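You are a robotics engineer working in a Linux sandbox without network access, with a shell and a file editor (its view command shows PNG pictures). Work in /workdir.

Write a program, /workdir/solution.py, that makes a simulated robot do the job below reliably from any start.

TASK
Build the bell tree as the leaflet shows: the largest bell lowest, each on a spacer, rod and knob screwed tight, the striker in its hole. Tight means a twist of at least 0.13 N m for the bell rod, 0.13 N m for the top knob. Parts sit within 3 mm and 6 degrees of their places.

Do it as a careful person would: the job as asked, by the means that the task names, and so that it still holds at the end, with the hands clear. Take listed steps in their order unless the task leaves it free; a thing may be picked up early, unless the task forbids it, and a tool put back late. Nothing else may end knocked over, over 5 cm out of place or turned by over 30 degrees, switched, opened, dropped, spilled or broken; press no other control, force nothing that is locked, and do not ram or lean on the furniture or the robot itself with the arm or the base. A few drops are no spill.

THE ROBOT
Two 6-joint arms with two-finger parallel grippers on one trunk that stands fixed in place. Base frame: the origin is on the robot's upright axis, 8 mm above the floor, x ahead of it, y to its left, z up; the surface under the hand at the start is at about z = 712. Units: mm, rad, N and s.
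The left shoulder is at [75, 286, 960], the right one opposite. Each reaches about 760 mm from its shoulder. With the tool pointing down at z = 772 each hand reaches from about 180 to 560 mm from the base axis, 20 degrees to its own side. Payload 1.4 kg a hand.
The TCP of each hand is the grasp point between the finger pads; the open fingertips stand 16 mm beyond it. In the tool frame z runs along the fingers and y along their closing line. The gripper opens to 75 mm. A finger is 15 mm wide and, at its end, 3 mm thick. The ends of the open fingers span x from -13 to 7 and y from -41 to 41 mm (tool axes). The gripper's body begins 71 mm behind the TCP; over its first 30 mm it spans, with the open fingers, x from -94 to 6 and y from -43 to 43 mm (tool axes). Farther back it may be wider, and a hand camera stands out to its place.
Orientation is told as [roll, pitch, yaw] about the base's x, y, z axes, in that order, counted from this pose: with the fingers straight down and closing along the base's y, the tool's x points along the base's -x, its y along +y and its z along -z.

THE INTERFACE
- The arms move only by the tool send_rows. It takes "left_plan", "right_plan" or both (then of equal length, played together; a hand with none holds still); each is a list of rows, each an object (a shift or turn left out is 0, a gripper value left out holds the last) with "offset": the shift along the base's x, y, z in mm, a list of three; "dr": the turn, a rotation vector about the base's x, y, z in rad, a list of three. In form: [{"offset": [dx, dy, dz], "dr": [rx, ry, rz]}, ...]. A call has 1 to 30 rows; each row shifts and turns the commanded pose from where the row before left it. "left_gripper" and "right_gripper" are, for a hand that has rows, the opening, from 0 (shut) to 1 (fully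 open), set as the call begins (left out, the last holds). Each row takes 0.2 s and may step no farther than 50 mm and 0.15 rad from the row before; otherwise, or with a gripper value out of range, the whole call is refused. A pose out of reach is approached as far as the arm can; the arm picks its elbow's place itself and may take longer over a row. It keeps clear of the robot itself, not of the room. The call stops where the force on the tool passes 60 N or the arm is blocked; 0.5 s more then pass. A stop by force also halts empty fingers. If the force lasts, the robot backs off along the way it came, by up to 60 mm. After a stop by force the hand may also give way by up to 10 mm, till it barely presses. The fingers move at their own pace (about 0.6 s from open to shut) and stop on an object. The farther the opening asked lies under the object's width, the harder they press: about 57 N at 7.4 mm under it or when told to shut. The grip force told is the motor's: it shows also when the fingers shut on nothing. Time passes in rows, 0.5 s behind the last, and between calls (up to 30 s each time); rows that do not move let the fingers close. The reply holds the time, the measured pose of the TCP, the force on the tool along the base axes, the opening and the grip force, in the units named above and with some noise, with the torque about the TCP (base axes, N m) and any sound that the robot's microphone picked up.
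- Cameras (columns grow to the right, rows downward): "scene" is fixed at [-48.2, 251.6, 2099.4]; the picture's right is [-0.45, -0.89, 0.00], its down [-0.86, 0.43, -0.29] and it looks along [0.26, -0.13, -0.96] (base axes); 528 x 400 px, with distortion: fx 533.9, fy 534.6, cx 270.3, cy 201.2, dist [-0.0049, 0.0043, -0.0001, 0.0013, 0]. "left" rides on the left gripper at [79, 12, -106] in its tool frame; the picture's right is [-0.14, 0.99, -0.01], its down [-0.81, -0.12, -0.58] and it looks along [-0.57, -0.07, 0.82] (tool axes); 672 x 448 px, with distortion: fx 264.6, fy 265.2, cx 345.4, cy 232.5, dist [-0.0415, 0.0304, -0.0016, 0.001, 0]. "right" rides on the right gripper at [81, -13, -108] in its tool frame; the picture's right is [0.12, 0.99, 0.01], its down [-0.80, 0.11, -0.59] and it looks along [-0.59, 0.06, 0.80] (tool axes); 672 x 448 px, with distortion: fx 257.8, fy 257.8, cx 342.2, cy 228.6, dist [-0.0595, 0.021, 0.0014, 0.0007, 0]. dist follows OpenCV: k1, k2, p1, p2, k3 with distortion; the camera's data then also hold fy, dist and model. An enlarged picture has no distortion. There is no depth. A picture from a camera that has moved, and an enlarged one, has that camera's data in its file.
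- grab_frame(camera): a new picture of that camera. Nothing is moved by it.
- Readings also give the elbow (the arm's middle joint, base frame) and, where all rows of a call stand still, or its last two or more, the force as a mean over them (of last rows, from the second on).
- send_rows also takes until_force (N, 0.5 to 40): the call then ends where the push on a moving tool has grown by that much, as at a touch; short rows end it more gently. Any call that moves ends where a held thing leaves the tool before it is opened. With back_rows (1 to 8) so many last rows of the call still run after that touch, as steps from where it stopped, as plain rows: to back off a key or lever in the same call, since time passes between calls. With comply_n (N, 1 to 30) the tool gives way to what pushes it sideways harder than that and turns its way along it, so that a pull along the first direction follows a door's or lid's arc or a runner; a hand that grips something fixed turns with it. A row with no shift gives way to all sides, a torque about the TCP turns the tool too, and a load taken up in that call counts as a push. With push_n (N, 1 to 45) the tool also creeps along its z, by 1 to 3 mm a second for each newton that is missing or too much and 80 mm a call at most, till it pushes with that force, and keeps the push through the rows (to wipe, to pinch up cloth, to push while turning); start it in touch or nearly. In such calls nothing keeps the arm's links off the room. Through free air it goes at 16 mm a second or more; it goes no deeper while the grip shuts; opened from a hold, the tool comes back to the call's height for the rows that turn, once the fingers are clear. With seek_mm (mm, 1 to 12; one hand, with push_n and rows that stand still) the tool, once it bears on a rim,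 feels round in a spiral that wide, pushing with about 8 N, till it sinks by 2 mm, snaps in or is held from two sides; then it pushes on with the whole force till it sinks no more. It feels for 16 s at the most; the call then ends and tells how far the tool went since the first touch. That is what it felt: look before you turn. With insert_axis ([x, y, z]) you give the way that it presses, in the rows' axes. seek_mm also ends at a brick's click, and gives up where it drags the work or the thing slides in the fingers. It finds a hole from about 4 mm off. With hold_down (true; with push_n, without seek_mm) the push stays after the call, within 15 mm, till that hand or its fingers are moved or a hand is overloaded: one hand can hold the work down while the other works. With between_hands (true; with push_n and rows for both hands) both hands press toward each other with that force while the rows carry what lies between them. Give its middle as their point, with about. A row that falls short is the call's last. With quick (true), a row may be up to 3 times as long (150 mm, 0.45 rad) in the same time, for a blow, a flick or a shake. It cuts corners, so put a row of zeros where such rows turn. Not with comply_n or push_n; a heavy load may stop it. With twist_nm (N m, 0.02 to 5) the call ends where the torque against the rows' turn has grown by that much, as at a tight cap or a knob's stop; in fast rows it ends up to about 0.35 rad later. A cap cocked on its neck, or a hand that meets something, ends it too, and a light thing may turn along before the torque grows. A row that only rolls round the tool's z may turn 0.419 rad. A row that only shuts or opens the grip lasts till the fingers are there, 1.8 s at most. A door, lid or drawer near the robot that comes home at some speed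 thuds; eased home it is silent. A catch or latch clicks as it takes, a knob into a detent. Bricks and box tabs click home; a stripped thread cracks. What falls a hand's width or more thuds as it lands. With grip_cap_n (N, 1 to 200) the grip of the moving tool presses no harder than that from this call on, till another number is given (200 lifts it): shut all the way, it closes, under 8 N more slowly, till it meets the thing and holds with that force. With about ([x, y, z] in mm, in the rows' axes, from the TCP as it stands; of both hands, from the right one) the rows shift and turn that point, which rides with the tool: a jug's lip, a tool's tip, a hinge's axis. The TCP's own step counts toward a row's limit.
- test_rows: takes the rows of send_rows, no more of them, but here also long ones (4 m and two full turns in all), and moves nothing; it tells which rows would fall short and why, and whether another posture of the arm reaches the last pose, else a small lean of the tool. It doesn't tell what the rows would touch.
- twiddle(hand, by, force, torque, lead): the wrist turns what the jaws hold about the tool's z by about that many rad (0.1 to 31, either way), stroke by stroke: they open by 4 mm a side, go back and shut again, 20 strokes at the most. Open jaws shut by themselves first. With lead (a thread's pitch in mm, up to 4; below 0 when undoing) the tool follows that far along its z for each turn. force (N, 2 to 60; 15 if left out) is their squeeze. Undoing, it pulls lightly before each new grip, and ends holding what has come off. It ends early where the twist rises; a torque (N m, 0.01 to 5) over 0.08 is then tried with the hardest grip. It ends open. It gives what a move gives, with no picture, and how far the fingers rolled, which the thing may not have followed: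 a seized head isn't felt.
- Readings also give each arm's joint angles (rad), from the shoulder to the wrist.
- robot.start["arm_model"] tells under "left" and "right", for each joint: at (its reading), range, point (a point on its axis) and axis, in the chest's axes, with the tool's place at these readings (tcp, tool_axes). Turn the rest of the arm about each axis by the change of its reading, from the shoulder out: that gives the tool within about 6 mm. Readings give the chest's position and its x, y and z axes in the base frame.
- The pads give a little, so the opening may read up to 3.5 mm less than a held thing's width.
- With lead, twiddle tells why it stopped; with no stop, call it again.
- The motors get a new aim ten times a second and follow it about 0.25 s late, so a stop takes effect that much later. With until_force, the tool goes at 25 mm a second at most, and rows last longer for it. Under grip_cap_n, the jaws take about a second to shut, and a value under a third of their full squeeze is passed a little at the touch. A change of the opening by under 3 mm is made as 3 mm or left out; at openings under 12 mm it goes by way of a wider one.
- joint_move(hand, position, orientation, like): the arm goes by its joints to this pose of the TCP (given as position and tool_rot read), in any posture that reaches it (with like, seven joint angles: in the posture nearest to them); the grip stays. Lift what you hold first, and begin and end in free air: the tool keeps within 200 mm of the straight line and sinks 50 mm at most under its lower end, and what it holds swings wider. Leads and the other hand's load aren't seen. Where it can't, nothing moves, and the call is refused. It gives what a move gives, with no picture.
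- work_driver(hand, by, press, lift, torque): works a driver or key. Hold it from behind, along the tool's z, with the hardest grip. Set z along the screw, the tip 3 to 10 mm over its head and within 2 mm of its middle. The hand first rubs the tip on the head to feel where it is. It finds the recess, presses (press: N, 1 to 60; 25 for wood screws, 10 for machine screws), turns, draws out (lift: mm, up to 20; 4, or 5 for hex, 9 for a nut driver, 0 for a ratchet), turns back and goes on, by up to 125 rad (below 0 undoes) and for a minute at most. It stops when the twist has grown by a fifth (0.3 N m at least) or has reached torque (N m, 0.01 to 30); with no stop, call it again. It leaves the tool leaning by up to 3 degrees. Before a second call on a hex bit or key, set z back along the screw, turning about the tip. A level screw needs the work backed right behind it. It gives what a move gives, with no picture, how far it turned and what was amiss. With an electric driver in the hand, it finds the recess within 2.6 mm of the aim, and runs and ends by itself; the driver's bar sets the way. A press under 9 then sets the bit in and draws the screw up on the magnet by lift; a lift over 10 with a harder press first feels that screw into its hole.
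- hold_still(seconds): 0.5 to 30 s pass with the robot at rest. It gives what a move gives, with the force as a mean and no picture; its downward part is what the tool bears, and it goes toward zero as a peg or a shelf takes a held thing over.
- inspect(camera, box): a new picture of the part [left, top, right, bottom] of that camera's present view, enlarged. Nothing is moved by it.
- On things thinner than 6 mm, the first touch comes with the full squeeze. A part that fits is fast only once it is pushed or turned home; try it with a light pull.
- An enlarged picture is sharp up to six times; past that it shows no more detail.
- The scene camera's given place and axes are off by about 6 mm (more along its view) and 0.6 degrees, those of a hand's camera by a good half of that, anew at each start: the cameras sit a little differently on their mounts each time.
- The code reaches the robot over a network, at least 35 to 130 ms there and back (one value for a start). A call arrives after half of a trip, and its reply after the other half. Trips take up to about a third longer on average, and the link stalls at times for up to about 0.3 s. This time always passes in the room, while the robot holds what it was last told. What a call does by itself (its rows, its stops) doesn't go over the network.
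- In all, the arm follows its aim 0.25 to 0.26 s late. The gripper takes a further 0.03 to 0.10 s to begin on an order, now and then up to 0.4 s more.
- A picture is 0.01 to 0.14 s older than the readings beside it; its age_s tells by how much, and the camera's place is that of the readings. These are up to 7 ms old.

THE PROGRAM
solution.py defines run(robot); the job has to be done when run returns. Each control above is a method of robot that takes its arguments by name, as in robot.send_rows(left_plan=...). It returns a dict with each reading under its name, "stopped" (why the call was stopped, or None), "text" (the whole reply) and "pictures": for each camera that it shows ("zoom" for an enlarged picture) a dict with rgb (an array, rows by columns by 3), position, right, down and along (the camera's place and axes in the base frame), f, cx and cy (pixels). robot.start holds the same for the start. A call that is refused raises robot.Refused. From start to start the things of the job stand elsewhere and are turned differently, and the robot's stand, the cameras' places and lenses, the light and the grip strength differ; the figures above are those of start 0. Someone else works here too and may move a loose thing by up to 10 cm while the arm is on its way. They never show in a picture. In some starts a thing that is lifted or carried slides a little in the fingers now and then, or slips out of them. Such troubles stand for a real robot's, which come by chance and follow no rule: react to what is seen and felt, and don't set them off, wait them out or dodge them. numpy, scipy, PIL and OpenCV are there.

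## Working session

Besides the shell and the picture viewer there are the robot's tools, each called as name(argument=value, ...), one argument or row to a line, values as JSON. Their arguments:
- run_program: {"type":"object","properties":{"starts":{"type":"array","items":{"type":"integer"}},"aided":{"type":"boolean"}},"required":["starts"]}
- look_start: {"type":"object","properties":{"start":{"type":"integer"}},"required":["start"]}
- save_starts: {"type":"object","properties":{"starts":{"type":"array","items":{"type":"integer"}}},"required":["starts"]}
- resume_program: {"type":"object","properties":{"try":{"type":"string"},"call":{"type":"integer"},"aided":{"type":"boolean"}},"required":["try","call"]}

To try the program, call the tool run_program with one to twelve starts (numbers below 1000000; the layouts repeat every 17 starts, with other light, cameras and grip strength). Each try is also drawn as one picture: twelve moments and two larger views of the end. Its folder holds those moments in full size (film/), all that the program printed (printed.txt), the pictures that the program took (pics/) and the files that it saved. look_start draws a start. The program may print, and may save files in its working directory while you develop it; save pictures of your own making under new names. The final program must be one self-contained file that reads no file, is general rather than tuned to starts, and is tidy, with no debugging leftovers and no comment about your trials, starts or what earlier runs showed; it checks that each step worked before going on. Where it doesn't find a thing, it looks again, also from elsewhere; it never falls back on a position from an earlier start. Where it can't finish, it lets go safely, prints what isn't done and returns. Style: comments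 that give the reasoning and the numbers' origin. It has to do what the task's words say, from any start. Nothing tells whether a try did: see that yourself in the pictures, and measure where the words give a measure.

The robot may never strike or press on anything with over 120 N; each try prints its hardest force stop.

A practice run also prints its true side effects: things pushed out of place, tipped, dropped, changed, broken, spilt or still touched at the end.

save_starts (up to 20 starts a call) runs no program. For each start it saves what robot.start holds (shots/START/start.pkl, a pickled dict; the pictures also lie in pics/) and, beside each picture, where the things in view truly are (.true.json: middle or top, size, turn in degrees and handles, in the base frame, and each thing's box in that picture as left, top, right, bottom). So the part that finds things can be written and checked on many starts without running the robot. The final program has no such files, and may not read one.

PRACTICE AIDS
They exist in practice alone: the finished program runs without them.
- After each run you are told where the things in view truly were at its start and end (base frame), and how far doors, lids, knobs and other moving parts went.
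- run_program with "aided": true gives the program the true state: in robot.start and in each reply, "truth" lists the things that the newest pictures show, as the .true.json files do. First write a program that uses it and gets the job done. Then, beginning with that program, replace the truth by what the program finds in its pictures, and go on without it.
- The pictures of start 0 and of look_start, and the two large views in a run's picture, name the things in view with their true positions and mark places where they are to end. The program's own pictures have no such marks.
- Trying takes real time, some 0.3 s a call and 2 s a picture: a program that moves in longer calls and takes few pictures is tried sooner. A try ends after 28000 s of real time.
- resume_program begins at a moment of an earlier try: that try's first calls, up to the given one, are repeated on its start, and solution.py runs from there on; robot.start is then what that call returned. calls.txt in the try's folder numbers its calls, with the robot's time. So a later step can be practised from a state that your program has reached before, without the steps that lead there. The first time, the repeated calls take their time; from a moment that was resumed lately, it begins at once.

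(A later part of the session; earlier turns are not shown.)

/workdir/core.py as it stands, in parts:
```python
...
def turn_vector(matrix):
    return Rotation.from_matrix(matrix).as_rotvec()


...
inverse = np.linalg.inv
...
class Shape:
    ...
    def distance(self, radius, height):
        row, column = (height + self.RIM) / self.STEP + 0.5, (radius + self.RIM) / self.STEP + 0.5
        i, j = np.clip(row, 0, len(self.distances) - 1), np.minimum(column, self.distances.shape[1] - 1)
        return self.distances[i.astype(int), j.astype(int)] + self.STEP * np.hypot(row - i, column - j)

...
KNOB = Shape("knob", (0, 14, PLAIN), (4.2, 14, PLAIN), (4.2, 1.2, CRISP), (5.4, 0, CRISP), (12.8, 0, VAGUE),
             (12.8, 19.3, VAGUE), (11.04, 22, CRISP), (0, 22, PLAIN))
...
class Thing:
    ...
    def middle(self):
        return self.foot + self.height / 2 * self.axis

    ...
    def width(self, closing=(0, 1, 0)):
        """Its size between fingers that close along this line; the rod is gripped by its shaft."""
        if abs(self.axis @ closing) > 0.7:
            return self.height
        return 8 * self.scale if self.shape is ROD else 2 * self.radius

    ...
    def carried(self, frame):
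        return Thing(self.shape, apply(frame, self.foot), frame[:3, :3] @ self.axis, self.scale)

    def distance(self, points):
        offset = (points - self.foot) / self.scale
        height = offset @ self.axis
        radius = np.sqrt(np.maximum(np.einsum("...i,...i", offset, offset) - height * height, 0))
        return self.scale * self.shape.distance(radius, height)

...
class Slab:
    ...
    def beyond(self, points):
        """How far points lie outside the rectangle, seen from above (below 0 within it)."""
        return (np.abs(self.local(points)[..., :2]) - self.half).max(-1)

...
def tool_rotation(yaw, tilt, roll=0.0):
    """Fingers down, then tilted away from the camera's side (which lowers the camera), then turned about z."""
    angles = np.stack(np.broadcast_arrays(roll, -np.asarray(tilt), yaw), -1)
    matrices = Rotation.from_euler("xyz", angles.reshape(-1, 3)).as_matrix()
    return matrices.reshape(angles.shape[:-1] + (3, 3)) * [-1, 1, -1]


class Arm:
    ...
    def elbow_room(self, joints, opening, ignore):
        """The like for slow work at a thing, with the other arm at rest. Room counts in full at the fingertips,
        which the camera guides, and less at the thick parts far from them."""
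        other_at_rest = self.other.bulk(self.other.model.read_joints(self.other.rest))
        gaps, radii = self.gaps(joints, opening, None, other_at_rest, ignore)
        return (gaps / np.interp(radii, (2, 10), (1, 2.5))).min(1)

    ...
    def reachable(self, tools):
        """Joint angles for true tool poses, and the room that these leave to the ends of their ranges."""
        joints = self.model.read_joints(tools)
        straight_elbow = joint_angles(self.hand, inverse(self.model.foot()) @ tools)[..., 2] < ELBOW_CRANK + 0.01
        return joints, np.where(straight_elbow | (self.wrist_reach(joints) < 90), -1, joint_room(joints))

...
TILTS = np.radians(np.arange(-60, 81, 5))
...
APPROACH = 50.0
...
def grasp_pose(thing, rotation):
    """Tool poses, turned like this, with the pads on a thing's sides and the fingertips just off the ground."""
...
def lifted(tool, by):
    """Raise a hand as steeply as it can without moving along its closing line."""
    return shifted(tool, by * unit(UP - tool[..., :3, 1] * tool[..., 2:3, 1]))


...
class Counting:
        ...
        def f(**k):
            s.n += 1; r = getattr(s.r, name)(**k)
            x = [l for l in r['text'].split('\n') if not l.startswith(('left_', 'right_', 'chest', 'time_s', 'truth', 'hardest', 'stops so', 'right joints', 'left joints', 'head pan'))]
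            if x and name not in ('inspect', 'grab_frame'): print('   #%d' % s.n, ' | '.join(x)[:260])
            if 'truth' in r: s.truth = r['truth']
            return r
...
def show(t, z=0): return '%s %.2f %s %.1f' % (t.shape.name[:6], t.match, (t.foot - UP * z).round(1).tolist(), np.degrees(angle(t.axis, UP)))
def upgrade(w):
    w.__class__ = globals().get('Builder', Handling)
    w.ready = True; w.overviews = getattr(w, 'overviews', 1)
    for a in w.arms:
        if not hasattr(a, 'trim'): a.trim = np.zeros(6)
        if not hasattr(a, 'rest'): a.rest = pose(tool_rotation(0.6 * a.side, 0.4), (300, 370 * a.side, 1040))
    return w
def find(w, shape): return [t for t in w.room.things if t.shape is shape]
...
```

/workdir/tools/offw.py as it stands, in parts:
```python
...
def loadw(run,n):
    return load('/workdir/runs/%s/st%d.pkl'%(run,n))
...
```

```bash
cd /workdir && cat src/f_arm.py; cat tools/offw.py tools/t_plan.py
```

```text
# ----------------------------------------------------------- the arms' moves

def finger_balls():
    """Balls (x, y from the pad, z, radius) that fill a finger, small and close together toward its tip."""
    levels, backs, thicknesses = np.array(FINGER_SECTIONS[::-1], float).T
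    balls = []
    for z in (14.4, 10, 5, -1, -8, -17, -27, -38, -49, -61):
        back, r = np.interp(z, levels, backs), np.interp(z, levels, thicknesses) / 2
        count = int(np.ceil((FINGER_FRONT - back) / (1.5 * r + 3))) + (z > 12)
        balls += [(x, r, z, r) for x in np.linspace(FINGER_FRONT - r, back + r, count)]
    return np.array(balls)


FINGER_BALLS = finger_balls()
BODY_BALLS = np.array([(x, y, -70, 14) for x in np.linspace(-82, -6, 5) for y in np.linspace(-36, 36, 5)]
                      + [(-46, 0, z, 36) for z in range(-100, -190, -22)] + [(-82, 0, -92, 18)])
CAMERA_BALLS = box_corners((-4.5, 4.5), (-4.5, 4.5), (-13, -6))     # a cube of 22 mm, in the camera's axes
STALK_BALLS, CAMERA_BALL_RADIUS, LINK_RADIUS = 8, 9.0, 45.0
JOINT_LEVER = np.array([450, 450, 380, 240, 180, 110])      # mm that the hand's far corners move for a radian
JOINT_STIFFNESS = np.array([80, 80, 80, 10, 10, 10])        # N m for a radian, from the joints' lag under known loads
FREE_WAY = 14.0             # room kept on the way: the soft joints trail and sag by up to a centimetre
# The robot stops a hand that, by its readings, comes this near to the beam or to the axis of its own upper arm.
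# These figures, and the beam's size as the robot reckons it, are from test_rows.
BEAM_GUARD, ARM_GUARD = 10.0, 40.0
GUARDED_BEAM = Slab.spanning((-100, 162), (-425, 425), (797, 845))
ROW_SHIFT, ROW_TURN = 45.0, 0.14    # a little under the limits of a row
FULL_OPENING = 75.0


def tool_rotation(yaw, tilt, roll=0.0):
    """Fingers down, then tilted away from the camera's side (which lowers the camera), then turned about z."""
    angles = np.stack(np.broadcast_arrays(roll, -np.asarray(tilt), yaw), -1)
    matrices = Rotation.from_euler("xyz", angles.reshape(-1, 3)).as_matrix()
    return matrices.reshape(angles.shape[:-1] + (3, 3)) * [-1, 1, -1]


class Arm:
    """One arm, moved and read in true poses."""

    def __init__(self, robot, hand, room):
        self.robot, self.hand, self.room = robot, hand, room
        self.side = 1 if hand == "left" else -1
        self.model = ArmModel(hand, robot.start)
        self.lens = robot.start["pictures"][hand]
        self.random = np.random.default_rng(0)
        self.other = self.load = None       # the other arm; the held thing, in tool axes
        self.rest = pose(tool_rotation(0.6 * self.side, 0.4), (300, 370 * self.side, 1040))
        self.joints, self.play = np.zeros(6), 0.0
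        self.trim = np.zeros(6)             # by how much the joints' aims lead, to make up for load and friction
        self.read(robot.start)
        self.aim = self.reading

    def read(self, reply):
        roll, pitch, yaw = reply[self.hand + "_tool_rot"]
        self.reading = pose(tool_rotation(yaw, -pitch, roll), reply[self.hand + "_position"])
        self.follow(joint_angles(self.hand, self.reading))
        self.opening = reply[self.hand + "_opening"]
        self.force = np.array(reply[self.hand + "_contact_force"])
        self.moment = np.array(reply[self.hand + "_moment"])

    def follow(self, joints):
        self.play = np.clip(self.play + (joints[0] - self.joints[0]) / SWING_PLAY, -1, 1)
        self.joints = joints

    @property
    def tool(self):
        return self.model.true_pose(self.joints, self.play)

    def send(self, aims, opening=None, **options):
        """Command these poses (as the motors read them), one for each row."""
        if opening is not None:
            options[self.hand + "_gripper"] = float(np.clip(opening / FULL_OPENING, 0, 1))
        steps = [step for before, aim in zip([self.aim] + aims, aims)
                 for step in straight(before, aim, ROW_SHIFT, ROW_TURN)]
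        for first in range(0, len(steps), 30):
            some = steps[first:first + 30]
            rows = [{"offset": (step[:3, 3] - before[:3, 3]).tolist(),
                     "dr": turn_vector(step[:3, :3] @ before[:3, :3].T).tolist()}
                    for before, step in zip([self.aim] + some, some)]
            reply = self.robot.send_rows(**{self.hand + "_plan": rows}, **options)
            self.read(reply)
            short = [line for line in reply["text"].splitlines() if "out of reach" in line or "commanded pose" in line]
            # After a call that is cut short, the next rows count from where the hand has got to.
            self.aim = self.reading if reply["stopped"] or short else some[-1]
            if self.load is not None and self.opening < self.load.width() - 4.5:
                name, self.load, self.trim = self.load.shape.name, None, np.zeros(6)
                raise Trouble(f"the {name} has slipped out of the fingers")
            if reply["stopped"]:
                raise Trouble(f"the {self.hand} arm stopped: {reply['stopped']}")
            if short:
                raise OutOfReach(f"the {self.hand} arm stopped: {short[0]}")

    def balls(self, joints, opening, load=None, as_read=False):
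        """Middles [pose, ball, 3] and radii of balls that fill the arm, its camera and its load."""
        tool, points, axes = forward(self.hand, joints if as_read else joints + self.model.joint_error(joints, 0.0))
        camera = apply(self.model.mount(), CAMERA_BALLS)
        stalk = np.linspace(camera.mean(0), (-13, 0, -120), STALK_BALLS)
        rows = [(*middle, CAMERA_BALL_RADIUS) for middle in (*camera, *stalk)]
        rows += [FINGER_BALLS * [1, side, 1, 1] + [0, side * opening / 2, 0, 0] for side in (-1, 1)] + [BODY_BALLS]
        if load is not None:
            rows += [np.linspace((*load.at(7), 7), (*load.at(load.height - 7), 7), int(load.height / 10)),
                     [(*load.at(10), load.radius + 1)]]
        rows = np.vstack(rows)
        links = np.concatenate([np.linspace(points[:, 2], points[:, 3], 7, axis=1),      # forearm; the wrist's motor
                                np.linspace(points[:, 3], points[:, 4], 3, axis=1) - 62 * axes[:, 4, None]], 1)
        middles = np.concatenate([apply(tool, rows[:, :3]), links], 1)
        radii = np.r_[rows[:, 3], [LINK_RADIUS] * links.shape[1]]
        return middles if as_read else apply(self.model.foot(), middles), radii

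    def bulk(self, joints=None):
        """Middles of balls of 60 mm radius that hold the whole arm, for the other one to keep off."""
        tool, points, axes = forward(self.hand, self.joints if joints is None else joints)
        hand = apply(tool, [(-15, 0, -30), (-50, 0, -65), (-44, 0, -115), (45, 0, -105)])
        return np.vstack([hand, points[4], points[4] - 50 * axes[4], np.linspace(points[1], points[2], 6),
                          np.linspace(points[2], points[3], 6)])

    def gaps(self, joints, opening, load, other, ignore=()):
        """Each ball's distance from the room and the rest of the robot, and the balls' radii."""
        joints = np.atleast_2d(joints)
        middles, radii = self.balls(joints, opening, load)
        flat = middles.reshape(-1, 3)
        gaps = np.minimum(self.room.distance(flat, ignore), cdist(flat, other).min(1) - 60).reshape(len(middles), -1)
        as_read, points = self.balls(joints, opening, load, as_read=True)[0], forward(self.hand, joints)[1]
        offsets, upper_arm = as_read - points[:, 1, None], unit(points[:, 2] - points[:, 1])[:, None]
        aside = norm(offsets - upper_arm * np.clip(np.sum(offsets * upper_arm, -1, keepdims=True), -10, UPPER_ARM))
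        gaps = np.minimum(gaps, np.where(radii < LINK_RADIUS, aside - ARM_GUARD, np.inf))
        return np.minimum(gaps, GUARDED_BEAM.distance(as_read) - BEAM_GUARD) - radii, radii

    def clearance(self, joints):
        """For each row of joint angles, the least distance between the arm with its load and anything else."""
        return self.gaps(joints, self.opening, self.load, self.other.bulk())[0].min(1)

    def elbow_room(self, joints, opening, ignore):
        """The like for slow work at a thing, with the other arm at rest. Room counts in full at the fingertips,
        which the camera guides, and less at the thick parts far from them."""
        other_at_rest = self.other.bulk(self.other.model.read_joints(self.other.rest))
        gaps, radii = self.gaps(joints, opening, None, other_at_rest, ignore)
        return (gaps / np.interp(radii, (2, 10), (1, 2.5))).min(1)

    def way_to(self, goal, detour=0):
        """Corners of a free way through joint space: two trees grow toward each other, then corners are cut."""
        ends = np.array([self.joints, goal])
        room_at_ends = self.clearance(ends) - 2

        def free_part(start, end):
            way = np.linspace(start, end, int(norm((end - start) * JOINT_LEVER) / 14) + 2)
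            # Near an end that is in a tight spot, where the arm goes slowly, less room has to do.
            margin = np.minimum(FREE_WAY, (room_at_ends + 0.1 * cdist(way * JOINT_LEVER, ends * JOINT_LEVER)).min(1))
            good = (self.clearance(way) >= margin) & (self.wrist_reach(way) > 60)
            return way[:max(1, len(way) if good.all() else good.argmin() - 1)]

        trees = [[[self.joints]], [[goal]]]
        for attempt in range(detour, 400):
            spread = min(attempt, 15) * 15 / JOINT_LEVER
            via = self.joints + self.random.random() * (goal - self.joints) + spread * self.random.normal(size=6)
            via = np.clip(via, JOINT_RANGE[0] + 0.03, JOINT_RANGE[1] - 0.03) if attempt else via
            for tree in trees:
                branch = min(tree, key=lambda b: norm((b[-1] - via) * JOINT_LEVER))
                tree.append(branch + [free_part(branch[-1], via)[-1]])
            if np.allclose(trees[0][-1][-1], trees[1][-1][-1]):
                corners, way = trees[0][-1] + trees[1][-1][-2::-1], [0]
                while way[-1] < len(corners) - 1:
                    short_cuts = (k for k in range(len(corners) - 1, way[-1] + 1, -1)
                                  if np.allclose(free_part(corners[way[-1]], corners[k])[-1], corners[k]))
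                    way.append(next(short_cuts, way[-1] + 1))
                return [corners[k] for k in way]
        raise OutOfReach(f"the {self.hand} arm finds no free way")

    def wrist_reach(self, joints):
        """How far the wrist is out from the swing axis; close to it a pose no longer tells the swing."""
        _, points, axes = forward(self.hand, joints)
        return np.sum((points[..., 4, :] - points[..., 0, :]) * np.cross(axes[..., 1, :], UP), -1)

    def reachable(self, tools):
        """Joint angles for true tool poses, and the room that these leave to the ends of their ranges."""
        joints = self.model.read_joints(tools)
        straight_elbow = joint_angles(self.hand, inverse(self.model.foot()) @ tools)[..., 2] < ELBOW_CRANK + 0.01
        return joints, np.where(straight_elbow | (self.wrist_reach(joints) < 90), -1, joint_room(joints))

    def travel(self, tool, opening=None):
        """Go to a true pose by a free way, easing in and out of each stretch."""
        goal = self.model.read_joints(tool)
        self.opening = max(self.opening, opening or 0)
        if self.load is None:
            self.trim = np.zeros(6)
        for attempt in range(4):
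            corners, aims = self.way_to(goal, detour=3 * attempt), []
            for start, end in zip(corners, corners[1:]):
                count = int(norm((end - start) * np.maximum(JOINT_LEVER, 260)) / 30) + 2
                share = (1 - np.cos(np.linspace(0, np.pi, count + 1)[1:, None])) / 2
                aims += self.aims_for(start + share * (end - start))
                self.follow(start)
            try:
                return self.send(aims + aims[-1:], opening)
            except OutOfReach:      # the arm keeps clear of the robot by itself, which the planned way didn't know of
                if attempt == 3:
                    raise

    def aims_for(self, joints):
        return list(forward(self.hand, np.clip(joints + self.trim, JOINT_RANGE[0] + 0.02, JOINT_RANGE[1] - 0.02))[0])

    def lead(self, joints, point, force):
        """The joints are springs: by this much their aims lead where a point of the tool exerts a force."""
        tool, points, axes = forward(self.hand, joints)
        levers = np.cross(axes, apply(tool, point)[..., None, :] - points) / 1000
        return np.sum(levers * np.asarray(force)[..., None, :], -1) / JOINT_STIFFNESS

    def line(self, tool, step=15.0, **options):
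        """Go straight to a true pose."""
        aims = self.aims_for(self.model.read_joints(straight(self.tool, tool, step, step / 200)))
        return self.send(aims + aims[-1:], **options)

    def settle(self, tool, sideways, height, point, tries=6):
        """Load and friction leave the joints off their aims: trim these till a point of the tool is within limits."""
        goal = self.model.read_joints(tool)
        for _ in range(tries):
            miss = apply(tool, point) - apply(self.tool, point)
            missing = goal - self.model.read_joints(self.tool)
            if norm(miss[:2]) < sideways and abs(miss[2]) < height and np.abs(missing).max() < 0.015:
                return True
            self.trim = np.clip(self.trim + 0.7 * missing, -0.07, 0.07)
            self.send(self.aims_for(np.array([goal, goal])))
        return False

    def set_opening(self, opening, **options):
        self.send([self.aim] * 4, opening, **options)

    # The hand's camera.

    def outlook(self, tool=None):
        """The geometry of a picture taken now, or from this tool pose, without taking it."""
        view = View(self.lens)
        view.tool, view.opening = self.tool if tool is None else tool, self.opening
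        view.frame = view.tool @ self.model.mount()
        return view

    def taken(self, picture):
        view = View(picture)
        self.follow(joint_angles(self.hand, view.frame @ inverse(self.model.told_mount)))
        self.model.register(view, self.play)
        view.opening = self.opening
        return view

    def picture(self):
        return self.taken(self.robot.grab_frame(camera=self.hand)["pictures"][self.hand])

    def zoom(self, points, margin):
        """An enlarged picture that holds these points and so many mm around them; up to six times it is sharp."""
        view, points = self.outlook(), np.atleast_2d(points)
        directions = np.vstack([np.eye(3), -np.eye(3), unit(box_corners(*[(-1, 1)] * 3))])
        around = view.project(points[:, None] + margin * directions)
        low, high = np.clip(around.min((0, 1)), 0, view.size), np.clip(around.max((0, 1)), 0, view.size)
        size = view.size * np.clip(((high - low) / view.size).max(), 1 / 6, 1)
        corner = np.clip((low + high - size) / 2, 0, view.size - size)
        box = np.r_[corner, corner + size].tolist()
        return self.taken(self.robot.inspect(camera=self.hand, box=box)["pictures"]["zoom"])

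    def distance(self, points):
        """Below 0 in the gripper, so that it can stand among the things that hide others from the other camera."""
        local = (points - self.tool[:3, 3]) @ self.tool[:3, :3]
        within = within_gripper(local, self.opening) | within_gripper(local - [0, 0, 2], self.opening + 2)
        return np.where(within, -1, 1)

    def sees(self, points, margin, tool=None):
        """Whether points and so many mm around them are in the picture, and not behind a hand or a thing."""
        view, points = self.outlook(tool), np.atleast_2d(points)
        around = (points[:, None] + margin * np.vstack([np.eye(3), -np.eye(3)])).reshape(-1, 3)
        near_hand = view.place + unit(around - view.place)[:, None] * np.arange(40, 170, 2.5)[:, None]
        sights = np.linspace(view.place, points + 35 * unit(view.place - points), 60).reshape(-1, 3)
        middles, radii = self.other.balls(self.other.joints[None], self.other.opening)
        return bool(view.inside(view.project(around)).all() and view.local(points)[:, 2].min() > 60
                    and not within_gripper((near_hand - view.tool[:3, 3]) @ view.tool[:3, :3], self.opening).any()
                    and self.room.distance(sights, self.room.unknown).min() > 3
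                    and (cdist(sights, middles[0]) - radii).min() > margin)

    def viewpoint(self, points, slopes, distances, wanted):
        """A free tool pose, near the present one, from which the camera sees these points. slopes is the range of
        the angle to the upright; wanted tells of directions toward the camera which of them will do."""
        count, view, middle = 3000, self.outlook(), np.atleast_2d(points).mean(0)
        slope, around = self.random.uniform(*slopes, count), self.random.uniform(0, 2 * np.pi, count)
        toward = np.column_stack([np.sin(slope) * np.cos(around), np.sin(slope) * np.sin(around), np.cos(slope)])
        sight = view.rays([view.size * [0.5, 0.24]])[0] @ view.tool[:3, :3]     # amid the part that no finger hides
        rotations = (turn(toward * self.random.uniform(-np.pi, np.pi, (count, 1)))
                     @ turn(unit(np.cross(toward, sight)) * angle(sight, -toward)[:, None]))
        eyes = middle + toward * self.random.uniform(*distances, (count, 1))
        tools = pose(rotations, eyes - rotations @ self.model.mount()[:3, 3])
        joints, room = self.reachable(tools)
        good = (room > 0.08) & wanted(toward)
        order = np.nonzero(good)[0][np.argsort(norm((joints[good] - self.joints) * JOINT_LEVER))]
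        for some in np.array_split(order, len(order) // 20 + 1) if len(order) else ():
            for k in some[self.clearance(joints[some]) > FREE_WAY + 4]:
                if self.sees(points, 16, tools[k]):
                    return tools[k]
        return None
from off import *
def loadw(run,n):
    return load('/workdir/runs/%s/st%d.pkl'%(run,n))
import json
def pic(w,run,n,hand,opening,play=0):
    f=glob.glob('/workdir/runs/%s/pics/%03d_*.json'%(run,n))[0]; d=json.load(open(f)); d['rgb']=cv2.imread(f[:-4]+'png')[...,::-1]
    v=View(d); w.models[hand].register(v,play); v.opening=opening; return v
def first(run): return min(int(f.split('st')[-1][:-4]) for f in glob.glob('/workdir/runs/%s/st*.pkl'%run))
def closeups(w,run,p,rng=slice(8,60)):
    vs=[]
    for f in sorted(glob.glob('/workdir/runs/%s/pics/*_zoom.json'%run),key=lambda f:int(f.split('/')[-1].split('_')[0]))[rng]:
        d=json.load(open(f)); d['rgb']=np.zeros((448,672,3),'u1'); v=View(d); v.opening=2
        w.models[w.arms_by_nearness(p)[0].hand].register(v,0)
        if norm(v.project(p)-v.size/2)<90: v.rgb=cv2.imread(f[:-4]+'png')[...,::-1]; vs.append(v)
    return vs
def grid(ims,cols,wd,out='/workdir/my/a.png'):
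    ims=[cv2.resize(i,(wd,wd*2//3),interpolation=cv2.INTER_AREA) for i in ims]; ims+=[0*ims[0]]*(-len(ims)%cols)
    cv2.imwrite(out,np.vstack([np.hstack(ims[k:k+cols]) for k in range(0,len(ims),cols)]))
def plist(run): return sorted((int(f.split('/')[-1].split('_')[0]),f.split('_')[-1][:-5]) for f in glob.glob('/workdir/runs/%s/pics/*.json'%run))
def overviews(w,run):
    out=[];cur=[]
    for n,k in plist(run):
        if n and k in HANDS:
            if cur and cur[-1].hand=='right' and k=='left': out.append(cur);cur=[]
            cur.append(pic(w,run,n,k,2))
    return out+[cur]
def masks_of(vs): return tuple(zip(*sum([colour_masks([v for v in vs if v.hand==h]) for h in HANDS],[])))
def to_truth(w,start):
    A,B=[],[]
    for t in things(start%17):
        for th in w.room.things:
            if th.shape.name.split()[0] in t['name'] and th.shape in (SPACER,*BELLS) and norm((th.middle-t['centre'])[:2])<30: A.append(th.middle);B.append(t['centre'])
    A,B=np.array(A),np.array(B); a,b=A[:,0]+1j*A[:,1],B[:,0]+1j*B[:,1]; yaw=np.angle(np.sum((b-b.mean())*np.conj(a-a.mean())))
    R=turn(UP*yaw); return pose(R,(B.mean(0)-R@A.mean(0))*[1,1,0])
from offw import *
def goals_for(w,shape):
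    rod=w.tree[0]; return [Thing(shape,f,UP,w.scale) for f in (rod.top+40*UP,rod.top-(96 if shape is not KNOB else 5)*UP)]
def test(w,th,label):
    t0=time.time(); goals=goals_for(w,th.shape); g=w.plan_grasp(th,goals,.7); out='direct'
    if not g:
        g=w.plan_grasp(th,(),.2); out='reloc' if g else 'NONE'
        if g:
            arm=g.arm; tool=grasp_pose(g.way,g.rotation); arm.load=g.way.carried(inverse(tool)); s0=slant_of(arm.load)
            gaps,r=arm.gaps(arm.model.read_joints(tool),g.opening,None,arm.other.bulk(),[th]); out+=' cam %.1f rest %.1f'%(gaps[0,:16].min(),gaps[0,16:].min())
            w.room.things.remove(th)
            try: out+=" slant %.0f"%np.degrees(s0)
            except Trouble as e: out+=str(e)
            arm.load=None; w.room.things.append(th)
    print(' ',label,out,g and '%s m%.1f yaw %.0f tilt %.0f'%(g.arm.hand,g.merit,np.degrees(np.arctan2(-g.rotation[0,1],g.rotation[1,1])),np.degrees(np.arctan2(-g.rotation[2,0],-g.rotation[2,2]))),'%.0fs'%(time.time()-t0),flush=True)
if __name__=='__main__':
  for run in ('035_start85','035_start86','035_start87','035_start90'):
    w=loadw(run,first(run)); vs=overviews(w,run)[0]; T=inverse(to_truth(w,int(run[-2:]))); w.room.beam=beam_slab(vs); M=w.room.beam.frame@inverse(BEAM.frame)
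    print(run,'beam',M[0,3],np.degrees(turn_vector(M[:3,:3])[2]),'truth',T[0,3],np.degrees(turn_vector(T[:3,:3])[2]))
    w.room.things.remove(find(w,ROD)[0]); w.mounted(Thing(ROD,w.stud.foot,UP,w.scale)); w.room.unknown=[]
    for th in list(w.loose_things()):
        if th.foot[0]<245 and th.shape is not HOLDER: test(w,th,show(th))
    if run[-2:] in ('86','90'):
      for y in (330,420,480):
        mat=w.room.mat; p=apply(mat.frame,[-mat.half[0]-7,y-mat.frame[1,3]+20,-4]); th=Thing(BELLS[3],p,mat.frame[:3,:3]@[-.44,0,.9],w.scale); w.room.things.append(th)
        test(w,th,'synthetic true x %.0f y %.0f'%tuple(apply(inverse(T),th.middle)[:2])); w.room.things.remove(th)
```

```bash
cd /workdir && cat src/g_find.py; cat tools/off.py dev/common.py dev/full.py; ls runs/054_start136/*.pkl | tr '\n' ' '
```

```text
# ---------------------------------------------------------- finding the parts

# Poses of the left hand (x, y, z, then yaw, tilt and roll in degrees; mirrored for the right one) from which the
# whole table is seen, and in which every joint takes angles far enough apart to tell its error from the others'.
SURVEY_POSES = [(290, 480, 1010, -60, -10, 5), (300, 400, 1010, -40, -10, 20), (340, 330, 1010, -50, -5, 5),
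                (240, 220, 1060, -70, 25, 10), (250, 160, 1010, -70, -5, 20), (450, -20, 1010, -20, 35, 20),
                (300, -50, 1010, -10, 35, -25), (400, -80, 1060, 40, -10, -25), (240, 20, 1010, 60, -10, -20),
                (350, 190, 1010, 60, -10, -15), (320, 210, 1060, 80, 0, -15), (450, 210, 1010, 10, 40, -20),
                (290, 270, 1010, 40, -5, -10), (280, 330, 1060, 40, 10, -10), (300, 360, 1010, 80, 0, -10),
                (290, 450, 1010, 10, 15, -15), (400, 380, 1010, -15, 5, -5)]
BASE_HALF, BASE_HEIGHT = np.array([50.0, 85.0]), 24.0
BATTENS = BASE_HALF + 11        # the base is wedged between four low battens


def calibrate_on_parts(models, leeway, things, close_ups, on_mat):
    """Second stage, from the close-ups: each part is at one place, and those that stand on the mat are upright
    and on one level. This levels the whole picture of the table. Gives the parts' scale and the mat's height."""
    scale = np.median([thing.scale for thing in things if thing.shape in BELLS])
    rows = []
    for k, (thing, views) in enumerate(zip(things, close_ups)):
        sized = Thing(thing.shape, thing.foot, thing.axis, scale)
        for view in views:
            seen = refine(search([sized], [view], sized.foot, 5, 0)[0], [view], sized, (20, 20, 0.2, 1e-4), pivot=10)
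            if seen.match > GOOD_MATCH and thing.shape in (SPACER, *BELLS):
                seen = seen.carried(inverse(view.frame))
                rows.append((k, HANDS.index(view.hand), view.joints, view.play, seen.middle, seen.axis, seen.height))
    index, side, joints, play, middles, axes, heights = map(np.array, zip(*rows))
    before, level = np.r_[models["left"].errors, models["right"].errors], np.array(on_mat)[index]

    def errors(state):
        return (before + leeway @ state[:len(before)]).reshape(2, -1)

    def misses(state):
        frames = np.zeros((len(index), 4, 4))
        for k, (hand, own) in enumerate(zip(HANDS, errors(state))):
            mine = side == k
            frames[mine] = models[hand].true_pose(joints[mine], play[mine], own) @ models[hand].mount(own)
        reach = (frames[:, :3, :3] @ middles[..., None])[..., 0] * (1 + state[-2] / 100)
        off = frames[:, :3, 3] + reach - state[len(before):-2].reshape(-1, 3)[index]
        off -= 0.6 * unit(reach) * np.sum(off * unit(reach), 1, keepdims=True)      # the depth is known less well
        lean = (frames[:, :3, :3] @ axes[..., None])[level, :2, 0]
        feet = state[len(before) + 2:-2:3][index] - heights / 2
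        return np.r_[state[:len(before)] / 4, off.ravel() / 0.5, lean.ravel() / 0.01, (feet[level] - state[-1]) / 0.5]

    first = np.r_[0 * before, np.ravel([thing.middle for thing in things]), 0, TABLE_HEIGHT + MAT_THICKNESS]
    state = least_squares(misses, least_squares(misses, first, max_nfev=4).x, loss="cauchy", f_scale=2, max_nfev=12).x
    for hand, own in zip(HANDS, errors(state)):
        models[hand].errors = own
    return scale * (1 + state[-2] / 100), state[-1]


def explains(thing, spot):
    """Whether a lump lies on a thing's axis, seen from above."""
    return norm((np.linspace(thing.at(10), thing.at(thing.height - 10), 20) - spot[0])[:, :2]).min() < 9


class Workshop:
    """Both arms, and what they know of the table."""

    def __init__(self, robot):
        self.room = Room()
        self.arms = [Arm(robot, hand, self.room) for hand in HANDS]
        self.arms[0].other, self.arms[1].other = self.arms[::-1]
        self.models = {arm.hand: arm.model for arm in self.arms}
        self.scale, self.overviews = 0.96, 0
        self.stud = self.hole = None
        self.tree = []      # the parts mounted so far, the rod first

    def park(self, arm):
        if norm((arm.joints - arm.model.read_joints(arm.rest)) * JOINT_LEVER) > 25:
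            arm.travel(arm.rest)

    def use(self, arm):
        self.park(arm.other)
        return arm

    def arms_by_nearness(self, point):
        return sorted(self.arms, key=lambda arm: norm(point - ARM_FOOT[arm.hand]))

    def find_fingertips(self, arm):
        """Measure where the camera sits against the fingertips; a wide and a narrow opening give the depth."""
        for yaw, tilt in ((0.6, 0.4), (0.9, 0.6), (0.2, 0.7), (0.4, 0.2)):
            arm.travel(pose(tool_rotation(yaw * arm.side, tilt), (310, 360 * arm.side, 1040)))
            sightings = []
            for opening in (FULL_OPENING, 19):
                arm.set_opening(opening)
                for side in (-1, 1):
                    tip = finger_end(side, arm.opening)
                    sightings.append((tip, find_finger_end(arm.zoom(apply(arm.tool, tip), 5), side)))
            if all(sight is not None for _, sight in sightings) and arm.model.fit_mount(sightings) < 0.6:
                return
            arm.model.mount_shift = np.zeros(3)
        raise Trouble(f"the {arm.hand} camera does not show its fingertips clearly")

    def overview(self):
        """Pictures of the whole table from both hands, with their masks of mat and things. Each later overview
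        is taken from somewhat other places."""
        views, masks, stray = [], [], 20 * (self.overviews > 0)
        self.overviews += 1
        for arm in self.arms:
            self.use(arm).set_opening(2)       # shut fingers hide the least
            own = []
            for x, y, z, yaw, tilt, roll in SURVEY_POSES:
                tool = pose(tool_rotation(*np.radians([arm.side * yaw, tilt, arm.side * roll])), (x, arm.side * y, z))
                tool = shifted(tool, stray * arm.random.uniform([-1, -1, 0], 1))
                joints, room = arm.reachable(tool)
                if room > 0 and arm.clearance(joints)[0] > FREE_WAY:
                    arm.travel(tool)
                    own.append(arm.picture())
            views += own
            masks += colour_masks(own)
        return views, *zip(*masks)

    def place_furniture(self, views, mat_masks, thing_masks, points, heights):
        room = self.room
        room.mat = mat_slab(views, mat_masks, heights)
        room.beam, room.leaflet = beam_slab(views), leaflet_slab(points, room.mat)
        # The table begins some 60 mm before the mat; walls stand 220 mm or more beyond its ends.
        room.table = Slab(room.mat.frame @ pose(place=(150, 0, -MAT_THICKNESS)), room.mat.half + [205, 200])
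        room.walls = [Slab(room.mat.frame @ pose(place=(0, side * (room.mat.half[1] + 390), 1000)), (900, 200), 1500)
                      for side in (-1, 1)]
        room.battens = Slab(pose(room.mat.frame[:3, :3], base_middle(views, thing_masks, room.mat)),
                            self.scale * BATTENS)

    def raise_hands(self):
        for arm in self.arms:
            x, y, z = arm.tool[:3, 3]
            arm.line(pose(tool_rotation(0, 0.3), (min(x, 350), y, max(z, 1010))), step=30)

    def first_survey(self):
        """Calibrate the arms, and find the furniture and the parts."""
        room = self.room
        room.know_nothing()
        for arm in sorted(self.arms, key=lambda arm: -arm.side * arm.tool[1, 3]):
            self.find_fingertips(arm)
        views, *masks = self.overview()
        points, leeway = calibrate(self.models, views)
        self.place_furniture(views, *masks, points, TABLE_HEIGHT + np.arange(-15, 50, 5))
        spots = lumps(views, masks[1], room)
        self.mark_unknown(spots)
        close_ups = self.close_ups(spots)
        things = [identify(*spot, seen, PARTS, self.scale, 0.03) for spot, seen in zip(spots, close_ups)]
        sure = [k for k, thing in enumerate(things) if thing is not None]
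        on_mat = [things[k].axis[2] > 0.996 and room.mat.beyond(things[k].foot) < -5 for k in sure]
        if sum(on_mat) < 4 or not any(things[k].shape in BELLS for k in sure):
            raise Trouble("too few parts are recognised on the mat")
        before = np.array([view.frame for view in views])
        self.scale, height = calibrate_on_parts(self.models, leeway, [things[k] for k in sure],
                                                [close_ups[k] for k in sure], on_mat)
        for view in itertools.chain(views, *close_ups):
            self.models[view.hand].correct(view)
        change = np.mean([view.frame for view in views] @ inverse(before), axis=0)
        self.place_furniture(views, *masks, apply(change, points), [height])
        self.take_stock([(apply(change, middle), radius) for middle, radius in spots], close_ups)
        spots = lumps(views, masks[1], room)
        self.mark_unknown(spots)
        self.find_base()
        self.look_again(spots)
        for _ in range(2):
            if self.missing():
                self.survey_again()

    def survey_again(self):
        """Look the table over for things that have moved."""
        views, _, masks = self.overview()
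        self.look_again(lumps(views, masks, self.room))

    def look_again(self, spots):
        """Take new close-ups of the lumps that no known thing explains, and of the loose things that are in doubt.
        These stay obstacles till the close-ups have shown that they are gone."""
        room = self.room
        unseen = [thing for thing in self.loose_things() if not any(explains(thing, spot) for spot in spots)]
        doubtful = [thing for thing in self.loose_things() if thing.shape is not HOLDER
                    and (thing in unseen or thing.match < (GOOD_MATCH if thing.slender else SURE_MATCH))]
        doubtful = [thing for thing in doubtful if not (thing.slender and self.find_slender(thing))]
        sure = [thing for thing in room.things if thing not in doubtful]
        spots = [spot for spot in spots if not any(explains(thing, spot) for thing in sure)]
        places = spots + [(thing.at(10), thing.radius) for thing in doubtful
                          if not any(explains(thing, spot) for spot in spots)]
        self.mark_unknown(spots)
        close_ups = self.close_ups(places)
        room.things = sure
        self.take_stock(places, close_ups)
        self.mark_unknown(spots)

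    def loose_things(self, shape=None):
        return [thing for thing in self.room.things
                if thing not in self.tree + [self.stud] and shape in (None, thing.shape)]

    def find_slender(self, thing):
        return self.locate(thing, self.close_ups([(thing.at(70), 55)], slopes=(0.7, 1.2))[0], 10, 0.08, 70)

    def missing(self):
        return PARTS - collections.Counter(thing.shape for thing in self.room.things)

    def mark_unknown(self, spots):
        """A lump that is no known thing is an obstacle. While the rod or the striker is missing, any small one may
        be its foot, and so be 200 mm tall."""
        tall = any(shape in self.missing() for shape in (ROD, STRIKER))
        self.room.unknown = [Slab(pose(place=middle + 205 * UP), (20, 20), 300) if tall and radius < 19
                             else Slab(pose(place=middle + 10 * UP), (radius, radius)) for middle, radius in spots
                             if all(thing.distance(middle) > radius for thing in self.room.things)]

    def take_stock(self, spots, close_ups):
        """Name the lumps. Where more of them look like a part than the set has, the best ones count."""
        room = self.room
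        found = [identify(*spot, views, self.missing(), self.scale, 1e-4, self.hiders(spot[0]))
                 for spot, views in zip(spots, close_ups)]
        for thing in sorted(filter(None, found), key=lambda thing: -thing.match):
            if thing.shape in self.missing() and all(norm(thing.middle - other.middle) > 10 for other in room.things):
                room.things.append(thing)
                if thing.shape is HOLDER and STRIKER in self.missing():
                    room.things.append(Thing(STRIKER, [*thing.foot[:2], room.mat.top], UP, self.scale))
                    room.things[-1].match = thing.match

    def find_base(self):
        """The stud sits 10 mm left of the base's middle, the striker's hole 65 mm right of it."""
        room = self.room
        top = np.r_[room.battens.frame[:2, 3], room.mat.top + self.scale * BASE_HEIGHT]
        room.base = Slab(pose(room.mat.frame[:3, :3], top), self.scale * BASE_HALF + 2)
        self.stud, self.hole = (Thing(shape, apply(room.base.frame, self.scale * np.array(place)), UP, self.scale)
                                for shape, place in ((STUD, (0, 10, 0)), (HOLE, (0, -65, -1))))
        for thing in (self.stud, self.hole):
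            if not any(self.locate(thing, self.close_ups([(thing.middle, 10)])[0], 14, 0.002, 0) for _ in range(3)):
                raise Trouble(f"the {thing.shape.name} is not to be seen on the base")
        room.things.append(self.stud)

    def hiders(self, middle, thing=None):
        """What may hide the edges of a thing at this spot. The mat and the base are taken a little low."""
        found = [Slab(shifted(slab.frame, -3 * UP), slab.half) for slab in (self.room.mat, self.room.base)
                 if slab and (slab.beyond(middle) > 0 or middle[2] > slab.top + 25)]
        if thing is not None:
            found += [other for other in self.room.things if not other.same_as(thing) and other.distance(middle) < 120]
            found += [arm for arm in self.arms if norm(middle - arm.tool[:3, 3]) < 120]
        return found

    def fit(self, thing, views, reach, lean, pivot=10, more=()):
        return best_fit(thing, views, reach, lean, pivot, self.hiders(thing.at(pivot), thing) + list(more))

    def locate(self, thing, views, reach, lean, pivot=10):
        """Correct a known thing's pose from pictures; tells whether it is there."""
        found = self.fit(thing, views, reach, lean, pivot) if views else None
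        if found is None or found.match < GOOD_MATCH:
            return False
        thing.foot, thing.axis, thing.match = found.foot, found.axis, found.match
        return True

    def close_ups(self, spots, count=2, slopes=(0.1, 0.7), arm=None):
        """For each spot (middle and radius), enlarged pictures from different sides."""
        views = [[] for _ in spots]
        nearest = [arm or self.arms_by_nearness(middle)[0] for middle, _ in spots]

        def new_side(k, toward):
            return np.all([angle(toward, view.place - spots[k][0]) > 0.5 for view in views[k]], axis=0)

        for k in sorted(range(len(spots)), key=lambda k: spots[k][0][1]):
            arm = self.use(nearest[k])
            for _ in range(count - len(views[k])):
                tool = arm.viewpoint(spots[k][0], slopes, (200, 340), functools.partial(new_side, k))
                if tool is None:
                    tool = arm.viewpoint(spots[k][0], (0, 1.2), (160, 450), functools.partial(new_side, k))
                if tool is None:
                    break
                try:
                    arm.travel(tool)
                except OutOfReach:
                    continue
                for j, (middle, radius) in enumerate(spots):
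                    toward = arm.outlook().place - middle
                    wanted = nearest[j] is arm and len(views[j]) < count and new_side(j, toward)
                    if j == k or (wanted and norm(toward) < 380 and slopes[0] < angle(toward, UP) < slopes[1]
                                  and arm.sees(middle, radius + 8)):
                        views[j].append(arm.zoom(middle, radius + 15))
        return views
import sys,pickle,glob,time,os; sys.path[:0]=['/workdir','/workdir/tools']
os.system('/workdir/tools/build.sh')
from core import *
import core; core._k[0]=-1
from stats import things
from mont import mont
np.set_printoptions(precision=2,suppress=True,linewidth=200)


import pickle, time, copy
np.set_printoptions(precision=2, suppress=True, linewidth=200)
def _getstate(self): return {k: v for k, v in self.__dict__.items() if k not in ('tones', 'robot', 'reply')}
View.__getstate__ = Arm.__getstate__ = _getstate
_CL = [View, Arm, ArmModel, Slab, Room, Thing, Workshop] + ([globals()[n] for n in ('Handling','Builder') if n in globals()])
def _shapes(): return {v.name: v for v in list(globals().values()) + BELLS if isinstance(v, Shape)}
class _P(pickle.Pickler):
    def persistent_id(self, o):
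        if isinstance(o, Shape): return 's' + o.name
        if isinstance(o, type) and o in _CL: return 'c' + o.__name__
class _U(pickle.Unpickler):
    def persistent_load(self, i): return _shapes()[i[1:]] if i[0] == 's' else globals()[i[1:]]
def dump(o, name):
    with open(name, 'wb') as f: _P(f).dump(o)
def load(name): return _U(open(name, 'rb')).load()
class Counting:
    """counts calls so that a state dump can be matched with a resume point"""
    def __init__(s, robot, n=0): s.r, s.n, s.start, s.Refused, s.t0 = robot, n, robot.start, robot.Refused, time.time()
    def __getattr__(s, name):
        def f(**k):
            s.n += 1; r = getattr(s.r, name)(**k)
            x = [l for l in r['text'].split('\n') if not l.startswith(('left_', 'right_', 'chest', 'time_s', 'truth', 'hardest', 'stops so', 'right joints', 'left joints', 'head pan'))]
            if x and name not in ('inspect', 'grab_frame'): print('   #%d' % s.n, ' | '.join(x)[:260])
            if 'truth' in r: s.truth = r['truth']
            return r
        return f
def keep(w):
    n = w.arms[0].robot.n; dump(w, 'st%d.pkl' % n); print('== state', n, 't %.0f' % (time.time() - w.arms[0].robot.t0))
def restore(robot, run, n):
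    w = load('/workdir/runs/%s/st%d.pkl' % (run, n)); robot = Counting(robot, n)
    for a in w.arms: a.robot = robot
    return w, robot
def show(t, z=0): return '%s %.2f %s %.1f' % (t.shape.name[:6], t.match, (t.foot - UP * z).round(1).tolist(), np.degrees(angle(t.axis, UP)))
def upgrade(w):
    w.__class__ = globals().get('Builder', Handling)
    w.ready = True; w.overviews = getattr(w, 'overviews', 1)
    for a in w.arms:
        if not hasattr(a, 'trim'): a.trim = np.zeros(6)
        if not hasattr(a, 'rest'): a.rest = pose(tool_rotation(0.6 * a.side, 0.4), (300, 370 * a.side, 1040))
    return w
def find(w, shape): return [t for t in w.room.things if t.shape is shape]
def draw(v,*ths,others=(),gamma=.7):
    im=np.ascontiguousarray((255*(v.rgb/255.)**gamma).astype('u1')[...,::-1])
    for t in ths:
        for u in v.project(t.edges(v,[o for o in others if o is not t])[0]): cv2.circle(im,tuple(np.int32(np.round(u*8))),8,(255,0,255),-1,cv2.LINE_AA,3)
    return im
_k=[0]
_bf=best_fit
def best_fit(thing, views, reach, lean, pivot, others=()):
    f=_bf(thing, views, reach, lean, pivot, others)
    if _k[0] >= 0:
        _k[0]+=1; im=draw(views[0],f,others=others); cv2.putText(im,'%s %.2f'%(f.shape.name,f.match),(5,40),0,.7,(0,255,255),2); cv2.imwrite('fit%03d.jpg'%_k[0],im)
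    return f
def _wrap(cls, name, after):
    f = getattr(cls, name)
    def g(self, *a, **k):
        r = f(self, *a, **k); after(r, self, *a, **k); return r
    g.__name__ = name; setattr(cls, name, g)
def _n(w): return '#%d' % w.arms[0].robot.n if hasattr(w.arms[0], 'robot') else ''
_grip=Handling.grip
def _g(w, thing, r, *a):
    print(_n(w), 'grip', show(thing), r.arm.hand, 'merit %.1f tilt %.0f' % (r.merit, np.degrees(angle(r.rotation[:, 2], -r.way.axis))), 'open %.0f' % r.opening); return _grip(w, thing, r, *a)
Handling.grip=_g
_wrap(Handling, 'put_down', lambda r, w, arm, *a: print(_n(w), 'put', show(w.room.things[-1])))
_wrap(Workshop, 'find_slender', lambda r, w, t: print(_n(w), 'striker', r, show(t), 'f%d' % _k[0]))
_wrap(Builder, 'stand_up', lambda r, w, arm, s: print(_n(w), 'stood', show(s), 'f%d' % _k[0]))
_wrap(Builder, 'run_down', lambda r, w, *a: print(' ->', r))
_wrap(Handling, 'look_at', lambda r, w, arm, thing: (not r or thing.match < .7) and print('  look', r, show(thing), 'f%d' % _k[0]))
_wrap(Handling, 'pick', lambda arm, *a: print('  held %.1f' % (arm.opening - arm.load.width()), arm.load.foot))
def _fit(r, w, thing, views, *a, **k): w._last = getattr(w, '_last', [])[-3:] + [(r, thing)]
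_wrap(Workshop, 'fit', _fit)
_wrap(Handling, 'sight_gap', lambda r, w, arm, cam, *a: print('   ', cam.hand[0], ' '.join('%.2f' % t.match for t, _ in w._last[-2:]), r and r[0].round(1), '%.1f' % np.degrees(angle(w._last[-2][0].axis, UP)), end='' if cam is not arm else ' f%d\n' % _k[0]))
_wrap(Handling, 'align', lambda r, w, arm, target, mouth, *a: print('   aligned', apply(arm.tool, arm.load.at(mouth)) - r, 'top', r - target.top))
_wrap(Handling, 'wiggle', lambda r, w, arm, tool, point, sway: print('   wiggle', sway, apply(arm.tool, point) - apply(tool, point)))
_wrap(Handling, 'insert', lambda r, w, arm, target, mouth, *a: print('   in', apply(arm.tool, arm.load.at(mouth)) - r))
_wrap(Builder, 'stroke', lambda r, w, arm, tool, c, a, b, o, **k: a > b and print(' %.2f%s' % (r, '/%.1f' % (a - b) if a - b < 1.5 else ''), end=''))
_wrap(Builder, 'is_there', lambda r, w, thing, *a, **k: print('   seated', r, '%.2f' % w._last[-1][0].match, w._last[-1][0].foot - thing.foot, '%.1f' % np.degrees(angle(w._last[-1][0].axis, UP)), 'f%d' % _k[0]))
_wrap(Builder,'leans',lambda r,w,arm,s,l: print(' %s%.1f'%('=' if l==UPRIGHT else '',np.degrees(angle(s.axis,UP))),end=''))
_run=run
_wrap(Builder,'attempt',lambda r,w,*a,**k: keep(w))
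_wrap(Builder,'get_ready',lambda r,w: print('scale %.3f'%w.scale,[show(t) for t in w.room.things],len(w.room.unknown)))
def run(robot):
    try: _run(Counting(robot))
    except Exception:
        import traceback; print(traceback.format_exc())
    finally: print(' '*2500)
runs/054_start136/st1041.pkl runs/054_start136/st1127.pkl runs/054_start136/st155.pkl runs/054_start136/st234.pkl runs/054_start136/st262.pkl runs/054_start136/st283.pkl runs/054_start136/st309.pkl runs/054_start136/st333.pkl runs/054_start136/st354.pkl runs/054_start136/st375.pkl runs/054_start136/st408.pkl runs/054_start136/st429.pkl runs/054_start136/st462.pkl runs/054_start136/st488.pkl runs/054_start136/st510.pkl runs/054_start136/st536.pkl runs/054_start136/st568.pkl runs/054_start136/st591.pkl 
```

```bash
cd /workdir && grep -n -i "knob" runs/054_start136/printed.txt | cut -c1-260 | head -60; grep -n -i "knob" runs/053_start119/printed.txt | cut -c1-260 | head -20
```

```text
1:scale 0.958 ['rod 0.93 [450.6, -134.6, 727.4] 0.2', 'teal b 0.92 [556.1, 152.4, 716.2] 0.2', 'green  0.90 [237.2, 75.4, 728.8] 0.2', 'spacer 0.88 [306.0, -197.1, 730.8] 0.2', 'spacer 0.88 [468.4, -192.7, 728.5] 0.4', 'spacer 0.88 [226.6, -339.9, 729.7] 0.6',
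123:Trying again: no hand can get at the knob.
125:Trying again: no hand can get at the knob.
127:Trying again: no hand can get at the knob.
129:Trying again: no knob has been found.
131:Trying again: no hand can get at the knob.
133:#960 grip knob 0.70 [183.7, 41.0, 724.5] 91.6 right merit -1.1 tilt 122 open 37
135:#978 put knob 0.00 [385.7, -302.2, 740.8] 90.0
136:#978 grip knob 0.00 [385.7, -302.2, 740.8] 90.0 right merit 4.0 tilt 55 open 37
137:  look True knob 0.70 [387.0, -297.9, 740.5] 90.8 f140
156:The bell tree is built: rod and knob are tight, and the striker stands in its hole.
1:scale 0.956 ['rod 0.92 [449.4, -133.6, 727.7] 0.3', 'teal b 0.90 [554.0, 153.4, 715.5] 0.3', 'green  0.90 [235.3, 76.2, 728.9] 0.3', 'purple 0.90 [558.4, 387.0, 715.7] 0.2', 'yellow 0.88 [486.5, 438.3, 715.2] 0.1', 'orange 0.87 [219.4, 226.6, 728.6] 0.5', 's
123:#655 grip knob 0.71 [190.2, 40.5, 726.9] 89.1 right merit 0.3 tilt 119 open 36
124:  look True knob 0.67 [190.8, 42.2, 724.7] 90.5 f154
126:#678 put knob 0.00 [329.8, 187.5, 741.1] 90.0
127:#678 grip knob 0.00 [329.8, 187.5, 741.1] 90.0 left merit 4.2 tilt 60 open 36
146:The bell tree is built: rod and knob are tight, and the striker stands in its hole.
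```

```bash
cd /workdir && cat > tools/t_knob.py <<'EOF'
from t_plan import *
for run,n in (('054_start136',591),('053_start119',655)):
    fs=sorted(int(f.split('st')[-1][:-4]) for f in glob.glob('/workdir/runs/%s/st*.pkl'%run)); n=max(k for k in fs if k<=n)
    w=upgrade(loadw(run,n)); th=find(w,KNOB)[0]; room=w.room
    print(run,n,show(th),'axis',th.axis,'mid',th.middle,'beyond mat',room.mat.beyond(th.middle),'mat top',room.mat.top,'beam',room.beam.distance(th.middle[None]), 'unknown',len(room.unknown))
    print(' beam frame',room.beam.frame[:3,3],room.beam.half, np.degrees(turn_vector(room.beam.frame[:3,:3])))
    print(' mat yaw', np.degrees(turn_vector(room.mat.frame[:3,:3])))
    base=np.arctan2(*th.axis[1::-1])
    for arm in w.arms:
      for side in range(4):
        for dy in (-20,-10,0,10,20):
            row=[]
            for tilt in TILTS:
                tools=grasp_pose(th,tool_rotation(np.array([base+side*np.pi/2+np.radians(dy)]),tilt))
                load=th.carried(inverse(tools[0]))
                joints,rm=arm.reachable(np.array([lifted(tools,up) for up in (4,25,APPROACH)]))
                if rm.min()>0.06:
                    gap=arm.elbow_room(joints.reshape(-1,6),load.width()+7,[th]).min()
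                    if gap>-3: row.append('%d:%.1f'%(np.degrees(tilt).round(),gap))
            if row: print('  ',arm.hand,side,'yaw %.0f'%(np.degrees(base+side*np.pi/2)+dy),dy,' '.join(row))
EOF
python3 tools/t_knob.py; python3 -c "
import json
for t in json.load(open('/workdir/shots/0/pics/000_scene.true.json')) if isinstance(json.load(open('/workdir/shots/0/pics/000_scene.true.json')),list) else []: 
    if 'knob' in t['name']: print(t)
"
```

```text
054_start136 591 knob 0.67 [182.8, 41.9, 725.4] 88.9 axis [-0.99  0.16  0.02] mid [172.36  43.51 725.64] beyond mat 33.911704171825164 mat top 728.5029536011002 beam [72.64] unknown 0
 beam frame [ 28.99   0.93 865.  ] [131. 425.] [0.   0.   1.72]
 mat yaw [ 0.    0.   -2.58]
   right 2 yaw 341 -10 -35:-2.6
   right 2 yaw 351 0 -35:-1.8 -30:-1.2 -25:-1.7 -20:-2.1 -15:-2.9
   right 2 yaw 361 10 -35:-1.8 -30:1.1 -25:0.7 -20:-0.5 -15:-2.9
   right 2 yaw 371 20 -35:-1.8 -30:-0.9 -25:-1.5 -20:-1.9 -15:-2.7
053_start119 655 knob 0.71 [190.2, 40.5, 726.9] 89.1 axis [-0.99  0.13  0.01] mid [179.76  41.95 727.01] beyond mat 25.607958030540175 mat top 728.904020695866 beam [73.1] unknown 1
 beam frame [ 28.98   1.08 865.  ] [131. 425.] [0.   0.   2.01]
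 mat yaw [ 0.    0.   -2.49]
   left 2 yaw 332 -20 -35:-2.3
   left 2 yaw 342 -10 -35:-1.3 -30:-0.8 -25:-2.1
   left 2 yaw 352 0 -30:-1.2 -25:0.5 -20:-0.6 -15:-2.7
   left 2 yaw 362 10 -25:-0.7 -20:-0.6 -15:-2.7
   left 2 yaw 372 20 -25:-0.5 -20:-0.6 -15:-2.7
   right 2 yaw 332 -20 -35:-1.3 -30:1.2 -25:0.7 -20:-0.8 -15:-2.0
   right 2 yaw 342 -10 -35:-1.3 -30:1.3 -25:1.8 -20:-0.8 -15:-2.0
   right 2 yaw 352 0 -35:-1.3 -30:2.2 -25:1.8 -20:-0.7 -15:-2.0
   right 2 yaw 362 10 -35:-1.3 -30:2.2 -25:1.9 -20:-0.4 -15:-2.0
   right 2 yaw 372 20 -35:-1.3 -30:1.3 -25:2.0 -20:0.2 -15:-2.0
```

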